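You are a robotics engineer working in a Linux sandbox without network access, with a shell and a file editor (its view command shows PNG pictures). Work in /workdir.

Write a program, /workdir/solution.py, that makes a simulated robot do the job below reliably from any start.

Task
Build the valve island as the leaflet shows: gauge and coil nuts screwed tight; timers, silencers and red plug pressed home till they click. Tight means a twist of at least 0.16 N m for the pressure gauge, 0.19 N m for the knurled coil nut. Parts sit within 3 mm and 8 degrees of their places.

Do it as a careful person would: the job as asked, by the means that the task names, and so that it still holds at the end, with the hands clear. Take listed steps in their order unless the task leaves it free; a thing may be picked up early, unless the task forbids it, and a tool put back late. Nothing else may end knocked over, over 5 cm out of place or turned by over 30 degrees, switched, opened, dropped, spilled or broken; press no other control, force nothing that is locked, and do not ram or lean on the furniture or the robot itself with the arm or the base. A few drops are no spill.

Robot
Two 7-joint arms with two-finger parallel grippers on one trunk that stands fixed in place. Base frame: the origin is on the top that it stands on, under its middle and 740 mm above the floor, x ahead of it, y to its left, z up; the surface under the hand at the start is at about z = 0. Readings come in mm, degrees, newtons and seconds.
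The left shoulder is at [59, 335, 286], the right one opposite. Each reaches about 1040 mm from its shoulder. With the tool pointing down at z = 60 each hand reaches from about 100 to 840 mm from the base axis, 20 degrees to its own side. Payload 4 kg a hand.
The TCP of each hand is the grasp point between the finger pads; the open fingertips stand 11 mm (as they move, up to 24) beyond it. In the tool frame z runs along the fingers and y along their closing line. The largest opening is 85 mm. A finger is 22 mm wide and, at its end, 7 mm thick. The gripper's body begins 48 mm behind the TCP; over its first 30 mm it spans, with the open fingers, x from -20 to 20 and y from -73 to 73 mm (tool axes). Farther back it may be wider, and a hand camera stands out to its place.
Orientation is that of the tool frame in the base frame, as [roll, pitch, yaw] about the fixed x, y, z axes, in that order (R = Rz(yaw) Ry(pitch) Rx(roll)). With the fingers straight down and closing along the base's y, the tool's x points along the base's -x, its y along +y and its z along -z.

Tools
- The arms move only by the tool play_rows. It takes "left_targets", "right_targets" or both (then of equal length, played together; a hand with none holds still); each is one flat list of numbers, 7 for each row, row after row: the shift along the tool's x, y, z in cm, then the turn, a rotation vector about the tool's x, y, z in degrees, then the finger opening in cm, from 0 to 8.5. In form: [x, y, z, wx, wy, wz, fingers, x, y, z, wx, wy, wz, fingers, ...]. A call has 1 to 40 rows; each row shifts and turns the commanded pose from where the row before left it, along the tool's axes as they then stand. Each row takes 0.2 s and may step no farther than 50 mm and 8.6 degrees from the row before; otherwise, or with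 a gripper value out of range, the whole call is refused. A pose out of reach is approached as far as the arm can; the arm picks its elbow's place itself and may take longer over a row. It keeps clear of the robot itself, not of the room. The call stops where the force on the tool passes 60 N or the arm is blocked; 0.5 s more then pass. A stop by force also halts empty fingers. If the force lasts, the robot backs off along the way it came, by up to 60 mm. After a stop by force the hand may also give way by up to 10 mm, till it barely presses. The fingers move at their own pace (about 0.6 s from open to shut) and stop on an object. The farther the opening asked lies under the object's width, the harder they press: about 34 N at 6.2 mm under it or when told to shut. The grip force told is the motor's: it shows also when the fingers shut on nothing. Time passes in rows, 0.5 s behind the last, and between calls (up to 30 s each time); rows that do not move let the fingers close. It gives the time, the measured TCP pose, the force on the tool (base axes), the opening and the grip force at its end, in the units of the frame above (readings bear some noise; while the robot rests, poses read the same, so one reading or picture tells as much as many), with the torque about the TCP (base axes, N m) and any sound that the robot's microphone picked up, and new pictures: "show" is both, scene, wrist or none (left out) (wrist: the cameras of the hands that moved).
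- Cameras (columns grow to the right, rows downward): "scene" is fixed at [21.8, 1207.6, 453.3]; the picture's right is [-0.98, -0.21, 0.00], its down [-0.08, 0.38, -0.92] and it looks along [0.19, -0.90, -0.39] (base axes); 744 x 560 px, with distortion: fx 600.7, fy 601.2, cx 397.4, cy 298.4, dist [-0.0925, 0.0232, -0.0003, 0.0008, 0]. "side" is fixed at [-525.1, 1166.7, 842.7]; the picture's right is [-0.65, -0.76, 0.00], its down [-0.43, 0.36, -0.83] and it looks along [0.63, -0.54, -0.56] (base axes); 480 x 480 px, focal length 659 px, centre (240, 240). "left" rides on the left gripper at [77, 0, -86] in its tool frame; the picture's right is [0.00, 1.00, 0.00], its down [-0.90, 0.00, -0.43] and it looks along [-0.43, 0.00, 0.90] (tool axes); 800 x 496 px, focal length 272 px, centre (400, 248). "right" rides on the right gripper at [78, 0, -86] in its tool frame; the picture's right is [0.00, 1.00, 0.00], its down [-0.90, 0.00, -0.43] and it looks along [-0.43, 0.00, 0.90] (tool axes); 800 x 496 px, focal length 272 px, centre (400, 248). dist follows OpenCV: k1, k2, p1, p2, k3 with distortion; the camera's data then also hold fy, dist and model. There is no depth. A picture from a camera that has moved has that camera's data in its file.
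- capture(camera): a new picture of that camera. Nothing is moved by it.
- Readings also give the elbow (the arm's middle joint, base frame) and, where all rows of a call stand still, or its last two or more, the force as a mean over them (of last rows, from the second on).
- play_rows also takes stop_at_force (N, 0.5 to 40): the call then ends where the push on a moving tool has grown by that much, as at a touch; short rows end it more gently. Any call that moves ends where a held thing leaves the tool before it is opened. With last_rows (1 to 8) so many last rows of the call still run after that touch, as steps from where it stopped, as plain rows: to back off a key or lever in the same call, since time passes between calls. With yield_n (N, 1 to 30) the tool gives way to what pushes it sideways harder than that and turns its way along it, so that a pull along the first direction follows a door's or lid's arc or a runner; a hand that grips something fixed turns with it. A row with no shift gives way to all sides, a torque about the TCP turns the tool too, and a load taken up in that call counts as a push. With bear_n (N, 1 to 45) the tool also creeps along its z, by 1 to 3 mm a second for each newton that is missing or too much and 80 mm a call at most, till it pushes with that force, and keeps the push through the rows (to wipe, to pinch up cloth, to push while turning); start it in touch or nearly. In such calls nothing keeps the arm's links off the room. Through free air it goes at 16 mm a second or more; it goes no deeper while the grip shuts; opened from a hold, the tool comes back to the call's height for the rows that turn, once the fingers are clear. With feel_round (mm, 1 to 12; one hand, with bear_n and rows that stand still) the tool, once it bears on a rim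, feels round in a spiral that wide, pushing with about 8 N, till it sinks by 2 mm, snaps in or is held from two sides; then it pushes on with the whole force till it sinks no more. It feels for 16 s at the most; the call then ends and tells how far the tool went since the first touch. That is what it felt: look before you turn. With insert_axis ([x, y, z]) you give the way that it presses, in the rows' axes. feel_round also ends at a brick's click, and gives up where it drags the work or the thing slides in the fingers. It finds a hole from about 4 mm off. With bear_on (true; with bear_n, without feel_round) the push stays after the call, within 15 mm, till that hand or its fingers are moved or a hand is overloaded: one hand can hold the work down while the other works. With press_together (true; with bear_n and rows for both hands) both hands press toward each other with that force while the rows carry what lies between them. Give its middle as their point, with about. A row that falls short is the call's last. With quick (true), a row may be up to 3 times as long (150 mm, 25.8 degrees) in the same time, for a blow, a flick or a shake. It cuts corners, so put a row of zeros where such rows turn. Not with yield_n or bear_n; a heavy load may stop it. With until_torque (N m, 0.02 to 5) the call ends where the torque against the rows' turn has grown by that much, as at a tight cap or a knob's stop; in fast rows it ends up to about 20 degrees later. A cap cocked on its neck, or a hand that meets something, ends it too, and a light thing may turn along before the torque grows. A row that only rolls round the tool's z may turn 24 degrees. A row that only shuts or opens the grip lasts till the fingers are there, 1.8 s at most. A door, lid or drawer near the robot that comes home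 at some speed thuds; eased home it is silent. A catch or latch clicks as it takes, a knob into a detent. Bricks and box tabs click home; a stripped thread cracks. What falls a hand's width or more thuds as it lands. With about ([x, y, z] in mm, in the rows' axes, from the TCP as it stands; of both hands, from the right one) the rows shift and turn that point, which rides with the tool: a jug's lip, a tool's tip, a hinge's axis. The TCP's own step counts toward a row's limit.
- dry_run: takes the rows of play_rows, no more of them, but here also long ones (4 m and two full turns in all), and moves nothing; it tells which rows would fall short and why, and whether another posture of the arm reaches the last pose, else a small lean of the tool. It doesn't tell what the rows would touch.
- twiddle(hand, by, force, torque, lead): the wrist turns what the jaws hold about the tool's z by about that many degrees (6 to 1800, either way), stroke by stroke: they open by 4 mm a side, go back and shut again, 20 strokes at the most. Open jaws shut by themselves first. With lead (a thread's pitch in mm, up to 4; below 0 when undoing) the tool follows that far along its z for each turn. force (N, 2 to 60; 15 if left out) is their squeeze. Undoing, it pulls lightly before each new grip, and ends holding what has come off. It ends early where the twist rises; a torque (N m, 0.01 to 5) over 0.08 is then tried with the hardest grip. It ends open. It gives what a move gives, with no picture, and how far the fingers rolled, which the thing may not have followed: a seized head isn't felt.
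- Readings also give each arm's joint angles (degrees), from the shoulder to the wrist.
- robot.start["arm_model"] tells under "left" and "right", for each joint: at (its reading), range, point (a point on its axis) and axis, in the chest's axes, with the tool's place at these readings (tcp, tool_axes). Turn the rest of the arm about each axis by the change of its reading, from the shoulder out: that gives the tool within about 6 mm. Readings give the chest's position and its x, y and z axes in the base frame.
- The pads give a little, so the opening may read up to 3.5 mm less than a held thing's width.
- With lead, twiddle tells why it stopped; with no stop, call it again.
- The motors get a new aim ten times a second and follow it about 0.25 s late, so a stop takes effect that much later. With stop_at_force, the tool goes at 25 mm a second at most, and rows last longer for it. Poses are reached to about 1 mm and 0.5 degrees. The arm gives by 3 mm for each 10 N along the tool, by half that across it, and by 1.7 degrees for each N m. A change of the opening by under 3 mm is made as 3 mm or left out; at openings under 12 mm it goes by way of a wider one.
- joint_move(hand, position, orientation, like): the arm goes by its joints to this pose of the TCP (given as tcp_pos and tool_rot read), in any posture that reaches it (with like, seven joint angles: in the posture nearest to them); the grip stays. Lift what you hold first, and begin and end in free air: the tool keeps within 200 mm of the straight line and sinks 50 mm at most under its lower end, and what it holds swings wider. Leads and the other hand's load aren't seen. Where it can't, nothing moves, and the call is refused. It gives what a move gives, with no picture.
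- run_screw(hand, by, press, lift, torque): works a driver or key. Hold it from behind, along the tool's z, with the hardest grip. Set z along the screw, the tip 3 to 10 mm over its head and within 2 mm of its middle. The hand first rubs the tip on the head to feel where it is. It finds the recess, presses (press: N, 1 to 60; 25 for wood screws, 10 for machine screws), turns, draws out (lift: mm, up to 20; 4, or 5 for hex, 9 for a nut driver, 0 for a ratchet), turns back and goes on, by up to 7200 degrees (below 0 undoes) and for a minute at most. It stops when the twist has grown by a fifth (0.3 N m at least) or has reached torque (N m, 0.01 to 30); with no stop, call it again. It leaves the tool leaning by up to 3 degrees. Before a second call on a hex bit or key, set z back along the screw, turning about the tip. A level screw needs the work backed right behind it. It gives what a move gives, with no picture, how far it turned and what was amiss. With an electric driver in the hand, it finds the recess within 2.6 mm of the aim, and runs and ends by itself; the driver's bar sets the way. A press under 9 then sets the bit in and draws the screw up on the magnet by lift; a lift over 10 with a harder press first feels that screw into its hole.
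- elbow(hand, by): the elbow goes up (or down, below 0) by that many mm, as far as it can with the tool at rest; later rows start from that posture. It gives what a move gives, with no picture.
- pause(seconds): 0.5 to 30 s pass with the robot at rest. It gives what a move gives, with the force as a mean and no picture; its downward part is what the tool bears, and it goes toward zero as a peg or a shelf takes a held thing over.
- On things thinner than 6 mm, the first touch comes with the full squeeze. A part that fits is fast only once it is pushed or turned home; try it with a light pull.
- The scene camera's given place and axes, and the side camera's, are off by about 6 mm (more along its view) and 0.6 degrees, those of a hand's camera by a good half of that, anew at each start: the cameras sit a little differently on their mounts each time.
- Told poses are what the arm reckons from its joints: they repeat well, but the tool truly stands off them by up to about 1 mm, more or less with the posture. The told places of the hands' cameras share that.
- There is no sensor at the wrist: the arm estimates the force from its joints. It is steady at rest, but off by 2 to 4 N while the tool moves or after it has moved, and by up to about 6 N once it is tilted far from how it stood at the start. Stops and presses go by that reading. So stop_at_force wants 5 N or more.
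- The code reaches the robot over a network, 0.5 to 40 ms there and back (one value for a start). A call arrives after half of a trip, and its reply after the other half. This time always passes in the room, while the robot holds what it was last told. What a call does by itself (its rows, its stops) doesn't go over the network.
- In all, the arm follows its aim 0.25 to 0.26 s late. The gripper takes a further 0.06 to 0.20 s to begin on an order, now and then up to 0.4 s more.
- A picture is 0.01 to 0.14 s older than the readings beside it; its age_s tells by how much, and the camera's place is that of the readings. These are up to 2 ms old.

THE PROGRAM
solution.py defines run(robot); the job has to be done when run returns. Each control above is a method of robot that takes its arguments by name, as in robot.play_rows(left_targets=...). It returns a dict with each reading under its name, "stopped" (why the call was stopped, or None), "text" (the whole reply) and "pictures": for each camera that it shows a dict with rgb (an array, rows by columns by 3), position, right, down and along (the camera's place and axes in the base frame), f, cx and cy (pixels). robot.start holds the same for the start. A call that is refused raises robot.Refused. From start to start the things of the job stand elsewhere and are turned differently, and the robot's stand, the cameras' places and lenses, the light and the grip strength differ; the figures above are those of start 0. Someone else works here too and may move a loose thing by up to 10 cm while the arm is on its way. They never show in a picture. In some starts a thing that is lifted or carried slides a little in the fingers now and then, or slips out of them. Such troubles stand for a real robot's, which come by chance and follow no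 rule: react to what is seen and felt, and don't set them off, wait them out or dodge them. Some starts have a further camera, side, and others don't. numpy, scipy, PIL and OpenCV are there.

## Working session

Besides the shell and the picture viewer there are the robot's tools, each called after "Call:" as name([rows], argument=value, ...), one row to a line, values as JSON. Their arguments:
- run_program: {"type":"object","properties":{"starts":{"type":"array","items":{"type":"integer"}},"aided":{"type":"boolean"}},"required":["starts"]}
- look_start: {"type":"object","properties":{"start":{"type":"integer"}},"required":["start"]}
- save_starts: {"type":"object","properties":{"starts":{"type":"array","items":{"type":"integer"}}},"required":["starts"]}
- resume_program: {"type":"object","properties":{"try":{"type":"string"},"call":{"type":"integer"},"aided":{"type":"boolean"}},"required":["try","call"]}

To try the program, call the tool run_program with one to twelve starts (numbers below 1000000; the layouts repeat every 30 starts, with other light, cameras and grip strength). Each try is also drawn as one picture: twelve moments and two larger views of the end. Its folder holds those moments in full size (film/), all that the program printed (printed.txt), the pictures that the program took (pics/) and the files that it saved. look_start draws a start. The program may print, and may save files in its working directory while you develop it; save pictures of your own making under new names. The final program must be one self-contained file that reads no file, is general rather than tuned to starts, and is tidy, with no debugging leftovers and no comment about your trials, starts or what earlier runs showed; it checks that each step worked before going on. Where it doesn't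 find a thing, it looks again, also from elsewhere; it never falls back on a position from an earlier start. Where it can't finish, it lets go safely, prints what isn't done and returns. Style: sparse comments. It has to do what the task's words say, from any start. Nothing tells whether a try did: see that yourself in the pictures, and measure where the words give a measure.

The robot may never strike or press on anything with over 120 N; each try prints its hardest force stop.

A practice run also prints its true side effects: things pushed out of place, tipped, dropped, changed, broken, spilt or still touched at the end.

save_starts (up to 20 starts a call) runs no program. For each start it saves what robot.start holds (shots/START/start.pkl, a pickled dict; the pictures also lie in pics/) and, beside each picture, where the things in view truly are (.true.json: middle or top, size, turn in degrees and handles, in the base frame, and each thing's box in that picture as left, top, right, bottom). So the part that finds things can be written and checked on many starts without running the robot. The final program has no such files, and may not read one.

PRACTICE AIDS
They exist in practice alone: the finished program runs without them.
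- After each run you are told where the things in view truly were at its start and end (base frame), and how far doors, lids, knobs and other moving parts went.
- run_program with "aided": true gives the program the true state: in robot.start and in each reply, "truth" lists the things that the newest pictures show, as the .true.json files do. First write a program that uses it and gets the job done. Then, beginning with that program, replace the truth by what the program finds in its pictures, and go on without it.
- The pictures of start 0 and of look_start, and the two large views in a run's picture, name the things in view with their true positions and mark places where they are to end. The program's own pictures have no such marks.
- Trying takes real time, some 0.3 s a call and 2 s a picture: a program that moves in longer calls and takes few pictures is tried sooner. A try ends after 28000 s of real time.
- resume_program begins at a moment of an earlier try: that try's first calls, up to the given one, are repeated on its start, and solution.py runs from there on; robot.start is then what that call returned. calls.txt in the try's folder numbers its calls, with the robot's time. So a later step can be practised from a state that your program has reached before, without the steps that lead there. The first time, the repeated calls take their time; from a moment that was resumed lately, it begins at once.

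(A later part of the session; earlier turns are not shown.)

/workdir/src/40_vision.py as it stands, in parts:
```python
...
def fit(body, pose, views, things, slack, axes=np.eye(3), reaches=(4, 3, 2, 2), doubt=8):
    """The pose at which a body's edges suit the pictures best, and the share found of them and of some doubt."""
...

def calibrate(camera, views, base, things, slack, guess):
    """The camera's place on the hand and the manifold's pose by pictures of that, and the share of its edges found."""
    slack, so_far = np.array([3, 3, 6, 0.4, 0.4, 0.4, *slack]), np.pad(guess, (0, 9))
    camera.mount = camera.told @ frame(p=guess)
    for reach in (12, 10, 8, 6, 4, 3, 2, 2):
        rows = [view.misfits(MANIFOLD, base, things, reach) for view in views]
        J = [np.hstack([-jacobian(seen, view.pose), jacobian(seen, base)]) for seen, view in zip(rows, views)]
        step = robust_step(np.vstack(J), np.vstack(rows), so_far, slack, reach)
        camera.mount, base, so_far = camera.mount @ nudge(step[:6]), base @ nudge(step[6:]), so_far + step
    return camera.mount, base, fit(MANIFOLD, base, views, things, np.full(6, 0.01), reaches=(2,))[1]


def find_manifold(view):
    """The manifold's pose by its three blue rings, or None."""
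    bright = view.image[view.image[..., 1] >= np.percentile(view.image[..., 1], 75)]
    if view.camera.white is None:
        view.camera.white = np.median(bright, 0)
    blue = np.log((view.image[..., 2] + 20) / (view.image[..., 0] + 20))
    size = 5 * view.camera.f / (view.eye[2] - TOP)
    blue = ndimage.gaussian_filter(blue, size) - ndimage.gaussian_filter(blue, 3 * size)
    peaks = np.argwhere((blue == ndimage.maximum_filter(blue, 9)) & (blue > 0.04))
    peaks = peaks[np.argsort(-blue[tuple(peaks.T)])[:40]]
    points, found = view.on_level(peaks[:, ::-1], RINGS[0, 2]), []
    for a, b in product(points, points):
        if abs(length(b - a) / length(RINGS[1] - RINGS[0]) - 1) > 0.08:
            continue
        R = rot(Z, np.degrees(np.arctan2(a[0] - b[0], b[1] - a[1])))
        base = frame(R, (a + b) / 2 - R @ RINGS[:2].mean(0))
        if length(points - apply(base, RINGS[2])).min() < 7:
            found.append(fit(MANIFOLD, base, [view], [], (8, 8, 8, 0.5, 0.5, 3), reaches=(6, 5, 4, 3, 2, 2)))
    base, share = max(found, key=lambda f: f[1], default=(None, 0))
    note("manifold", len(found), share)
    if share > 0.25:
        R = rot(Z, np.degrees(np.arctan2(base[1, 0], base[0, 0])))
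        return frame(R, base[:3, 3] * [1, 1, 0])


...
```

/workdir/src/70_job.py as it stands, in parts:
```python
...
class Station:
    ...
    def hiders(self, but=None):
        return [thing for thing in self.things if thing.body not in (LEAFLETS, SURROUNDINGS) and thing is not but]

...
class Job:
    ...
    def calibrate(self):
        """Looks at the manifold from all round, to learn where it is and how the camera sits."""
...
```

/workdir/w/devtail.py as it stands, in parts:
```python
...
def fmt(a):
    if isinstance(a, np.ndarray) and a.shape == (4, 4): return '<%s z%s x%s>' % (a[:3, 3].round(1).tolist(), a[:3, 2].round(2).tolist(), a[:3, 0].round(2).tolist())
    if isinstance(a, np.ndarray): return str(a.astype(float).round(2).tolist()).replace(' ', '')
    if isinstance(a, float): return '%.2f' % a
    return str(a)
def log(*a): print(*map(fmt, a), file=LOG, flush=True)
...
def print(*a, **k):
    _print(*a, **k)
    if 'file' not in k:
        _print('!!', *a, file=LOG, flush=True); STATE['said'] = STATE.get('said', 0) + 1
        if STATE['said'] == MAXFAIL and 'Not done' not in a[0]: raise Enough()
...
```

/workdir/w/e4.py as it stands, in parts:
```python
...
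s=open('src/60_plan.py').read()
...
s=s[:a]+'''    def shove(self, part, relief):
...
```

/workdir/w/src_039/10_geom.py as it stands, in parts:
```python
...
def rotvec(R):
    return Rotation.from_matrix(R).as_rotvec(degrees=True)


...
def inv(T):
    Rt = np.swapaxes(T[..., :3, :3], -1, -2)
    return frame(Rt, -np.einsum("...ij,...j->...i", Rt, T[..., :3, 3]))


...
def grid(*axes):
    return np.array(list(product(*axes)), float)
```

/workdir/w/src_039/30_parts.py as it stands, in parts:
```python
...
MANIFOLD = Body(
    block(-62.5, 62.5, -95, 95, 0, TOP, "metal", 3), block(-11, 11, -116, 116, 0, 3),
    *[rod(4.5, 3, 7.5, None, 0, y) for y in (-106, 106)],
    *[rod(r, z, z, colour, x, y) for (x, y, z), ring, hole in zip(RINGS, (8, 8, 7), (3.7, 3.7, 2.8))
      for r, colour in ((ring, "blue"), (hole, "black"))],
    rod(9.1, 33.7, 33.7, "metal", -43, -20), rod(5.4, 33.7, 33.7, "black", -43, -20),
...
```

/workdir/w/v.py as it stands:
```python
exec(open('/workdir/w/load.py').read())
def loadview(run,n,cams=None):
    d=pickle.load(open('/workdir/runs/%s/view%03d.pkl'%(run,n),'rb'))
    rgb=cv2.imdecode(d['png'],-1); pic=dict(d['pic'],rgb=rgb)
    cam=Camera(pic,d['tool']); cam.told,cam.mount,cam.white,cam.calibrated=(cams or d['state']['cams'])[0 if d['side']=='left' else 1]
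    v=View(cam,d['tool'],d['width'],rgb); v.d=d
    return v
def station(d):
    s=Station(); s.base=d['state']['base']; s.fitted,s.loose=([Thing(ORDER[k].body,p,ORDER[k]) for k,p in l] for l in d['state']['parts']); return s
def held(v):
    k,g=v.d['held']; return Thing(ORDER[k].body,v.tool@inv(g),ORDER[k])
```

```bash
cd /workdir && cat > w/t_z.py <<'EOF'
exec(open('/workdir/w/v.py').read())
for run in sys.argv[1:]:
    ns=[];later=[];seen=0
    for l in open('/workdir/runs/%s/log.txt'%run):
        if l.startswith('view'): (later if seen else ns).append(int(l.split()[1]))
        if l.startswith('calibrated'): seen+=1
    ns=ns[-7:]; later=later[:25]
    ref=loadview(run,later[0]); s=station(ref.d); cams=ref.d['state']['cams']; side=ref.d['side']
    V=[loadview(run,n,cams) for n in ns]; L=[v for v in (loadview(run,n,cams) for n in later) if v.d['side']==side]
    cam=V[0].camera
    for v in V+L: v.camera=cam
    s.loose=[]; things=[t for t in s.hiders() if t.body is not MANIFOLD]; out=run
    start=loadview(run,ns[-1]).d['state']['base']
    for zs in (0.3,0.1,0.02):
        fits=[calibrate(cam,V,start,things,(10,10,zs,0.05,0.05,2),g) for g in grid((0,),(0,),(-10,0,10))]
        cam.mount,base,share=max(fits,key=lambda f:f[2])
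        r=[fit(MANIFOLD,base,[v],things+[t for t in station(v.d).fitted+station(v.d).loose],(2,2,2,0.02,0.02,0.1)) for v in L]
        d=np.array([(b-base)[:3,3] for b,sh in r if sh>0.3])
        out+=' | z%.1f sh%.3f xy%.2f dz%+.2f/%.2f'%(base[2,3],share,np.sqrt((d[:,:2]**2).sum(1).mean()),d[:,2].mean(),d[:,2].std())
    print(out,len(d),flush=True)
EOF
export OMP_NUM_THREADS=1 OPENBLAS_NUM_THREADS=1; (python w/t_z.py $(cd runs; ls -d 038_* 037_start6*) > w/z0.txt 2>&1 &); python w/t_z.py $(cd runs; ls -d 040_* 041_*); sleep 45; cat w/z0.txt
```

```text
040_start133 | z0.2 sh0.511 xy1.22 dz-0.94/0.66 | z0.0 sh0.510 xy1.22 dz-0.91/0.65 | z0.0 sh0.511 xy1.21 dz-1.02/0.55 10
040_start163 | z1.0 sh0.610 xy1.29 dz-0.14/0.71 | z0.2 sh0.601 xy1.09 dz+0.00/0.36 | z0.0 sh0.598 xy1.01 dz+0.01/0.32 21
040_start193 | z0.2 sh0.660 xy0.77 dz-0.07/0.44 | z0.1 sh0.660 xy0.81 dz-0.05/0.45 | z0.0 sh0.659 xy0.84 dz-0.04/0.45 8
040_start223 | z0.4 sh0.630 xy0.37 dz-0.15/0.40 | z0.2 sh0.629 xy0.39 dz-0.12/0.39 | z0.0 sh0.628 xy0.41 dz-0.11/0.38 21
041_start133 | z-0.8 sh0.545 xy1.68 dz-0.18/0.75 | z-0.2 sh0.542 xy1.54 dz-0.28/0.70 | z-0.0 sh0.539 xy1.45 dz-0.31/0.68 22
041_start163 | z-0.1 sh0.658 xy0.64 dz+0.00/0.32 | z-0.0 sh0.658 xy0.63 dz-0.00/0.32 | z-0.0 sh0.658 xy0.63 dz-0.01/0.32 13
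041_start223 | z0.2 sh0.629 xy0.51 dz+0.06/0.22 | z0.1 sh0.629 xy0.54 dz+0.09/0.23 | z0.0 sh0.629 xy0.55 dz+0.10/0.22 8
041_start253 | z0.2 sh0.617 xy1.31 dz-0.09/0.67 | z0.1 sh0.617 xy1.27 dz-0.07/0.66 | z0.0 sh0.616 xy1.24 dz-0.07/0.65 21
041_start283 | z1.1 sh0.609 xy1.01 dz+0.33/0.50 | z0.4 sh0.599 xy0.92 dz+0.44/0.62 | z0.0 sh0.593 xy0.90 dz+0.49/0.66 8
041_start313 | z-0.1 sh0.590 xy0.64 dz-0.07/0.69 | z-0.0 sh0.590 xy0.64 dz-0.07/0.70 | z-0.0 sh0.590 xy0.64 dz-0.07/0.70 25
041_start343 | z-0.1 sh0.639 xy0.59 dz-0.23/0.20 | z-0.1 sh0.639 xy0.55 dz-0.29/0.23 | z-0.0 sh0.639 xy0.53 dz-0.29/0.21 6
041_start373 | z-1.5 sh0.588 xy1.57 dz+0.00/1.40 | z-0.2 sh0.572 xy2.11 dz+0.25/1.36 | z0.0 sh0.570 xy2.18 dz+0.25/1.35 24
037_start63 | z0.0 sh0.635 xy0.52 dz-0.03/0.40 | z0.0 sh0.635 xy0.52 dz-0.03/0.40 | z0.0 sh0.635 xy0.52 dz-0.03/0.40 21
037_start64 | z-0.2 sh0.616 xy0.45 dz-0.15/0.45 | z-0.1 sh0.615 xy0.44 dz-0.15/0.46 | z-0.0 sh0.615 xy0.40 dz-0.17/0.43 23
037_start65 | z0.0 sh0.613 xy0.45 dz-0.10/0.45 | z0.0 sh0.613 xy0.45 dz-0.10/0.46 | z0.0 sh0.613 xy0.45 dz-0.10/0.46 22
037_start66 | z-0.5 sh0.570 xy0.49 dz-0.25/0.33 | z-0.2 sh0.569 xy0.45 dz-0.29/0.33 | z0.0 sh0.567 xy0.45 dz-0.31/0.33 23
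037_start67 | z-0.1 sh0.609 xy0.35 dz-0.18/0.27 | z0.0 sh0.609 xy0.34 dz-0.18/0.27 | z0.0 sh0.609 xy0.34 dz-0.18/0.27 22
037_start68 | z-0.0 sh0.598 xy0.41 dz-0.24/0.42 | z0.0 sh0.598 xy0.40 dz-0.24/0.43 | z0.0 sh0.598 xy0.39 dz-0.24/0.42 24
037_start69 | z0.1 sh0.593 xy0.60 dz-0.23/0.30 | z0.0 sh0.593 xy0.60 dz-0.24/0.30 | z0.0 sh0.593 xy0.59 dz-0.24/0.29 23
038_start71 | z0.1 sh0.599 xy0.79 dz+0.14/0.57 | z0.0 sh0.599 xy0.82 dz+0.19/0.49 | z0.0 sh0.599 xy0.82 dz+0.18/0.49 21
038_start72 | z-0.0 sh0.617 xy1.87 dz+0.18/0.64 | z-0.0 sh0.618 xy1.87 dz+0.18/0.64 | z0.0 sh0.618 xy1.87 dz+0.17/0.64 19
038_start73 | z-0.1 sh0.556 xy0.79 dz+0.07/0.49 | z-0.1 sh0.556 xy0.77 dz+0.05/0.49 | z-0.0 sh0.556 xy0.77 dz+0.04/0.49 24
038_start74 | z0.1 sh0.541 xy0.61 dz-0.37/0.51 | z0.0 sh0.541 xy0.61 dz-0.37/0.51 | z0.0 sh0.541 xy0.60 dz-0.36/0.50 21
038_start75 | z0.1 sh0.519 xy0.99 dz+0.13/0.46 | z0.0 sh0.519 xy0.99 dz+0.14/0.45 | z0.0 sh0.519 xy0.99 dz+0.14/0.45 23
038_start76 | z0.0 sh0.533 xy0.89 dz-0.35/0.45 | z0.0 sh0.533 xy0.89 dz-0.35/0.44 | z0.0 sh0.533 xy0.79 dz-0.40/0.43 22
038_start78 | z0.1 sh0.616 xy0.53 dz-0.15/0.23 | z0.0 sh0.616 xy0.53 dz-0.15/0.23 | z0.0 sh0.616 xy0.53 dz-0.15/0.23 22
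038_start79 | z-0.0 sh0.546 xy0.49 dz-0.04/0.43 | z0.0 sh0.546 xy0.49 dz-0.04/0.43 | z0.0 sh0.546 xy0.47 dz-0.04/0.43 14
038_start80 | z0.1 sh0.571 xy0.99 dz+0.18/0.57 | z0.0 sh0.571 xy1.00 dz+0.18/0.57 | z0.0 sh0.571 xy1.00 dz+0.19/0.57 22
038_start81 | z-0.0 sh0.511 xy1.42 dz-0.13/0.44 | z-0.0 sh0.511 xy1.43 dz-0.12/0.44 | z-0.0 sh0.512 xy1.43 dz-0.12/0.44 21
038_start82 | z-0.1 sh0.596 xy0.74 dz-0.24/0.42 | z0.0 sh0.596 xy0.73 dz-0.25/0.42 | z-0.0 sh0.596 xy0.73 dz-0.25/0.42 19
```

```bash
cd /workdir && cat > w/t_z2.py <<'EOF'
exec(open('/workdir/w/v.py').read())
code=open('/workdir/src/40_vision.py').read(); code=code[code.index('def calibrate'):code.index('def find_manifold')]
for run in sys.argv[1:]:
    ns=[];later=[];seen=0
    for l in open('/workdir/runs/%s/log.txt'%run):
        if l.startswith('view'): (later if seen else ns).append(int(l.split()[1]))
        if l.startswith('calibrated'): seen+=1
    ns=ns[-7:]; later=later[:25]
    ref=loadview(run,later[0]); s=station(ref.d); cams=ref.d['state']['cams']; side=ref.d['side']
    V=[loadview(run,n,cams) for n in ns]; L=[v for v in (loadview(run,n,cams) for n in later) if v.d['side']==side]
    cam=V[0].camera
    for v in V+L: v.camera=cam
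    s.loose=[]; things=[t for t in s.hiders() if t.body is not MANIFOLD]
    start=loadview(run,ns[-1]).d['state']['base']; f0=cam.f
    for name,views,fs in (('7',V,1),('all',V+L,1),('all f+',V+L,1.004),('all f-',V+L,.996)):
        cam.f=f0*fs
        fits=[calibrate(cam,views,start,things,(10,10,0.1,0.05,0.05,2),g) for g in grid((0,),(0,),(-5,5))]
        cam.mount,base,share=max(fits,key=lambda f:f[2])
        r=[fit(MANIFOLD,base,[v],things,(2,2,2,0.02,0.02,0.1)) for v in V+L]
        d=np.array([(b-base)[:3,3] for b,sh in r])
        D=inv(cam.told)@cam.mount
        print(run,name,fmt(base),D[:3,3],rotvec(D[:3,:3]),'%.3f'%share,'rms',np.sqrt((d**2).mean(0)))
        if name in ('7','all'):
            for v,e,(b,sh) in list(zip(V+L,d,r))[:14]: print('    ',fmt(v.tool),e,'%.2f'%sh, '%.2f'%v.d['pic'].get('age_s',0))
EOF
python w/t_z2.py 041_start373; grep -B1 '^view' runs/041_start373/log.txt | head -36 | cut -c1-170
```

```text
041_start373 7 <[209.8, 213.9, -0.2] z[0.0, 0.0, 1.0] x[1.0, -0.01, -0.0]> [-0.62  2.04 -3.53] [ 0.26 -0.89  0.55] 0.571 rms [1.24 1.38 1.27]
     <[256.4, 146.9, 205.3] z[-0.17, 0.3, -0.94] x[-0.47, 0.81, 0.34]> [ 0.19 -0.09  0.17] 0.70 0.11
     <[186.8, 204.6, 220.4] z[0.22, 0.13, -0.97] x[-0.84, -0.48, -0.26]> [ 0.41 -0.21 -0.82] 0.60 0.13
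     <[234.7, 234.7, 220.1] z[-0.23, -0.13, -0.96] x[0.83, 0.49, -0.26]> [ 0.34  0.74 -0.03] 0.70 0.11
     <[226.9, 194.4, 221.4] z[-0.13, 0.23, -0.97] x[0.48, -0.84, -0.26]> [-0.15 -0.08 -0.06] 0.71 0.11
     <[205.2, 229.9, 139.5] z[-0.13, 0.23, -0.97] x[0.48, -0.84, -0.26]> [-0.02 -0.51 -0.13] 0.68 0.13
     <[203.0, 213.6, 140.9] z[-0.22, -0.13, -0.97] x[0.83, 0.49, -0.26]> [-0.03  0.07  0.26] 0.64 0.14
     <[220.6, 226.1, 139.9] z[0.23, 0.12, -0.97] x[-0.84, -0.48, -0.26]> [-0.92  0.58 -0.46] 0.63 0.12
     <[108.1, -4.9, 196.4] z[-0.34, 0.01, -0.94] x[-0.94, 0.0, 0.34]> [ 1.09 -1.51 -2.09] 0.59 0.13
     <[199.3, 371.5, 115.5] z[-0.18, 0.29, -0.94] x[-0.47, 0.81, 0.34]> [-0.95 -0.06 -1.13] 0.57 0.12
     <[350.8, -24.7, 138.7] z[0.0, 0.0, -1.0] x[0.01, 1.0, 0.0]> [0.51 1.72 0.08] 0.35 0.12
     <[409.9, -7.9, 138.8] z[-0.23, -0.13, -0.97] x[0.84, 0.48, -0.26]> [3.33 1.86 0.2 ] 0.56 0.11
     <[348.1, 361.1, 118.2] z[0.0, 0.34, -0.94] x[0.0, 0.94, 0.34]> [-1.58  1.18  1.12] 0.43 0.12
     <[20.7, 201.3, 139.2] z[0.22, 0.13, -0.97] x[-0.84, -0.48, -0.26]> [-0.1  -1.82 -0.08] 0.58 0.11
     <[51.3, 165.4, 135.4] z[0.0, -0.0, -1.0] x[-0.5, 0.87, -0.0]> [ 0.77 -1.29 -1.72] 0.64 0.11
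041_start373 all <[210.1, 213.9, -0.5] z[0.0, 0.0, 1.0] x[1.0, -0.0, -0.0]> [-2.7   2.08 -3.53] [ 0.23 -0.35  0.22] 0.490 rms [0.71 0.72 0.62]
     <[256.4, 146.9, 205.3] z[-0.17, 0.3, -0.94] x[-0.47, 0.81, 0.34]> [ 0.14 -0.12  0.26] 0.72 0.11
     <[186.8, 204.6, 220.4] z[0.22, 0.13, -0.97] x[-0.84, -0.48, -0.26]> [ 0.17 -0.03 -0.39] 0.60 0.13
     <[234.7, 234.7, 220.1] z[-0.23, -0.13, -0.96] x[0.83, 0.49, -0.26]> [-0.08  0.57  0.39] 0.70 0.11
     <[226.9, 194.4, 221.4] z[-0.13, 0.23, -0.97] x[0.48, -0.84, -0.26]> [-0.64 -0.01  0.4 ] 0.71 0.11
     <[205.2, 229.9, 139.5] z[-0.13, 0.23, -0.97] x[0.48, -0.84, -0.26]> [ 0.12 -0.13  0.32] 0.68 0.13
     <[203.0, 213.6, 140.9] z[-0.22, -0.13, -0.97] x[0.83, 0.49, -0.26]> [-0.78  0.42  0.63] 0.64 0.14
     <[220.6, 226.1, 139.9] z[0.23, 0.12, -0.97] x[-0.84, -0.48, -0.26]> [-0.85  0.17 -0.11] 0.64 0.12
     <[108.1, -4.9, 196.4] z[-0.34, 0.01, -0.94] x[-0.94, 0.0, 0.34]> [-0.22  0.66 -1.27] 0.65 0.13
     <[199.3, 371.5, 115.5] z[-0.18, 0.29, -0.94] x[-0.47, 0.81, 0.34]> [-0.44  0.2  -0.33] 0.58 0.12
     <[350.8, -24.7, 138.7] z[0.0, 0.0, -1.0] x[0.01, 1.0, 0.0]> [ 0.34  0.15 -0.25] 0.36 0.12
     <[409.9, -7.9, 138.8] z[-0.23, -0.13, -0.97] x[0.84, 0.48, -0.26]> [ 0.19  0.26 -0.31] 0.56 0.11
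     <[348.1, 361.1, 118.2] z[0.0, 0.34, -0.94] x[0.0, 0.94, 0.34]> [-0.32  0.36  0.21] 0.44 0.12
     <[20.7, 201.3, 139.2] z[0.22, 0.13, -0.97] x[-0.84, -0.48, -0.26]> [-0.38 -0.13  0.24] 0.59 0.11
     <[51.3, 165.4, 135.4] z[0.0, -0.0, -1.0] x[-0.5, 0.87, -0.0]> [-0.49 -0.09 -0.08] 0.66 0.11
041_start373 all f+ <[210.1, 214.0, -0.5] z[0.0, 0.0, 1.0] x[1.0, -0.0, -0.0]> [-2.37  1.88 -4.63] [ 0.18 -0.4   0.22] 0.489 rms [0.79 0.79 0.77]
041_start373 all f- <[210.1, 214.0, -0.5] z[0.0, 0.0, 1.0] x[1.0, -0.0, -0.0]> [-2.73  2.   -2.65] [ 0.21 -0.34  0.22] 0.491 rms [0.69 0.71 0.67]
   . 2 t12 l n22 [330.5,401.9,379.3] e [0.1,-0.6,-0.7] 0.4 F [1.4,0.2,-1.0] Tz -0.07 w 85.30 q [-8,-5,7,98,0,87,0]
view 1 <[330.5, 401.9, 379.3] z[0.0, -0.01, -1.0] x[0.97, 0.25, 0.0]> [0.1,-0.17,0.02] [0.61,-0.65,0.09]
--
   . 4 t13 l n5 [289.8,606.7,381.5] e [-1.5,0.9,1.5] 0.5 F [-0.3,-1.2,-0.8] Tz 0.10 w 85.30 q [-27,6,26,87,-2,87,3]
view 2 <[289.8, 606.7, 381.5] z[0.0, 0.01, -1.0] x[0.64, 0.77, 0.01]> [0.08,-0.14,-0.03] [0.94,-0.8,-0.07]
--
   . 8 t22 r n20 [256.4,146.9,205.3] e [2.7,0.7,2.3] 0.4 F [1.9,-0.4,0.1] Tz 0.04 w 85.30 q [59,27,4,95,-25,51,78]
view 3 <[256.4, 146.9, 205.3] z[-0.17, 0.3, -0.94] x[-0.47, 0.81, 0.34]> [0.16,0.01,0.03] [0.52,0.52,0.16]
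   . 10 t25 r n13 [186.8,204.6,220.4] e [0.1,-0.6,-0.3] 0.1 F [-0.6,-0.1,0.4] Tz -0.06 w 85.30 q [80,30,-6,84,18,58,117]
view 4 <[186.8, 204.6, 220.4] z[0.22, 0.13, -0.97] x[-0.84, -0.48, -0.26]> [-0.03,0.08,-0.04] [0.15,-0.51,-0.1]
   . 12 t31 r n24 [234.7,234.7,220.1] e [-1.5,0.6,-0.6] 0.4 F [-0.8,-0.2,0.3] Tz -0.06 w 85.30 q [76,54,25,40,-28,102,-30]
view 5 <[234.7, 234.7, 220.1] z[-0.23, -0.13, -0.96] x[0.83, 0.49, -0.26]> [0.11,-0.18,0.03] [2.0,0.83,-0.14]
   . 14 t34 r n12 [226.9,194.4,221.4] e [1.0,-0.5,0.7] 0.3 F [0.8,0.7,-0.7] Tz -0.12 w 85.30 q [93,35,46,85,-42,68,-98]
view 6 <[226.9, 194.4, 221.4] z[-0.13, 0.23, -0.97] x[0.48, -0.84, -0.26]> [-0.04,-0.23,-0.0] [1.74,-0.69,-0.47]
   . 16 t36 r n3 [205.2,229.9,139.5] e [-0.8,0.5,-0.5] 0.2 F [-0.5,-0.5,-0.5] Tz 0.04 w 85.30 q [94,44,43,86,-49,60,-96]
view 7 <[205.2, 229.9, 139.5] z[-0.13, 0.23, -0.97] x[0.48, -0.84, -0.26]> [0.0,-0.17,-0.07] [1.78,-0.66,-0.52]
   . 18 t38 r n12 [203.0,213.6,140.9] e [1.3,-0.6,0.9] 0.4 F [-0.7,0.8,-1.6] Tz 0.04 w 85.30 q [80,52,23,60,-26,84,-27]
view 8 <[203.0, 213.6, 140.9] z[-0.22, -0.13, -0.97] x[0.83, 0.49, -0.26]> [0.16,-0.2,0.02] [1.45,1.1,-0.65]
   . 20 t44 r n24 [220.6,226.1,139.9] e [-0.7,1.0,-0.1] 0.3 F [0.0,0.4,-1.2] Tz -0.02 w 85.30 q [74,39,-9,84,23,50,115]
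view 9 <[220.6, 226.1, 139.9] z[0.23, 0.12, -0.97] x[-0.84, -0.48, -0.26]> [-0.07,-0.01,-0.05] [-0.0,-0.61,-0.1]
--
   . 22 t54 r n7 [108.1,-4.9,196.4] e [-0.8,-0.1,-0.7] 0.4 F [-1.9,-0.3,-0.6] Tz -0.01 w 85.30 q [49,18,-19,113,-15,58,121]
view 10 <[108.1, -4.9, 196.4] z[-0.34, 0.01, -0.94] x[-0.94, 0.0, 0.34]> [0.01,0.07,0.0] [0.72,0.04,0.41]
   . 24 t57 r n9 [199.3,371.5,115.5] e [-0.6,-0.3,-1.9] 0.3 F [0.4,1.4,-1.7] Tz 0.02 w 85.30 q [73,56,2,56,-20,56,57]
view 11 <[199.3, 371.5, 115.5] z[-0.18, 0.29, -0.94] x[-0.47, 0.81, 0.34]> [0.17,0.07,-0.04] [0.81,0.6,0.41]
   . 26 t60 r n10 [350.8,-24.7,138.7] e [-0.9,-0.7,2.1] 0.4 F [-1.7,-0.2,0.0] Tz -0.04 w 85.30 q [58,27,16,106,-10,48,53]
view 12 <[350.8, -24.7, 138.7] z[0.0, 0.0, -1.0] x[0.01, 1.0, 0.0]> [0.15,0.0,-0.04] [0.69,1.07,-0.03]
--
   . 28 t92 r n8 [409.9,-7.9,138.8] e [0.1,0.9,-1.0] 0.2 F [-2.6,0.9,-0.4] Tz 0.16 w 85.30 q [57,45,31,79,-22,78,6]
view 13 <[409.9, -7.9, 138.8] z[-0.23, -0.13, -0.97] x[0.84, 0.48, -0.26]> [0.14,-0.17,-0.04] [2.02,1.0,-0.52]
   . 30 t95 r n9 [348.1,361.1,118.2] e [0.2,-0.4,0.8] 0.2 F [1.4,-0.7,-0.4] Tz -0.02 w 85.30 q [68,58,12,52,-23,55,37]
view 14 <[348.1, 361.1, 118.2] z[0.0, 0.34, -0.94] x[0.0, 0.94, 0.34]> [0.18,-0.07,-0.01] [0.82,0.83,0.15]
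   . 32 t101 r n26 [20.7,201.3,139.2] e [0.1,-1.4,-0.5] 0.2 F [2.0,-0.3,0.6] Tz -0.03 w 85.30 q [100,36,-4,90,22,51,94]
view 15 <[20.7, 201.3, 139.2] z[0.22, 0.13, -0.97] x[-0.84, -0.48, -0.26]> [-0.07,-0.01,-0.01] [-0.0,-0.81,-0.24]
--
   . 34 t111 r n12 [51.3,165.4,135.4] e [-1.0,0.6,-1.1] 0.1 F [0.1,0.5,-1.4] Tz -0.07 w 85.30 q [97,35,10,91,-7,54,35]
```

```bash
cd /workdir && cp w/final_039.py solution.py && ls src w | head -120 && wc -l src/* && cat build.py
```

```text
src:
10_geom.py
20_body.py
30_parts.py
40_vision.py
50_arm.py
60_plan.py
70_job.py

w:
a.png
allplan.sh
b.png
cent.py
det0a.txt
det0b.txt
det1a.txt
dev.py
devtail.py
e1.py
e2.py
e3.py
e4.py
e41.py
e41b.py
e5.py
e6.py
e7.py
e8.py
ed.py
final_036.py
final_039.py
fit2.py
fitman.py
fitparts.py
grip.py
lg.sh
load.py
mast.py
mont.py
mounts.pkl
nut68.png
o.png
old_body.py
p0.txt
p1.txt
plan0.txt
sh.py
src_018
src_019
src_023
src_024
src_031
src_032
src_035
src_036
src_038
src_039
stat_enter.py
t1.py
t13.png
t2.py
t3.py
t47.py
t_13.py
t_1v.py
t_c.py
t_cal.py
t_cal2.py
t_cal8.py
t_col.py
t_dbg.py
t_dbg2.py
t_dbg3.py
t_deep.py
t_det.py
t_false.py
t_flip.py
t_hand.py
t_hand2.py
t_man.py
t_mem.py
t_model.py
t_p13.py
t_p13b.py
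t_p13c.py
t_plan.py
t_rest.py
t_seat.py
t_seat2.py
t_z.py
t_z2.py
top.py
tri.py
v.py
x_dry.py
x_mw.py
x_probe.py
x_tight.py
z0.txt
   94 src/10_geom.py
  196 src/20_body.py
  116 src/30_parts.py
  290 src/40_vision.py
  230 src/50_arm.py
  193 src/60_plan.py
  589 src/70_job.py
 1708 total
import sys,glob,re
src=''.join(open(f).read() for f in sorted(glob.glob('/workdir/src/*.py')))
if sys.argv[1]=='final':
    src=''.join(l for l in src.splitlines(True) if not l.lstrip().startswith('note('))
else:
    src+=open('/workdir/w/devtail.py').read()
    for extra in sys.argv[2:]: src+='\n'+(open(extra).read() if extra.endswith('.py') else extra)+'\n'
compile(src,'solution.py','exec');open('/workdir/solution.py','w').write(src);print(len(src.splitlines()),'lines')
```

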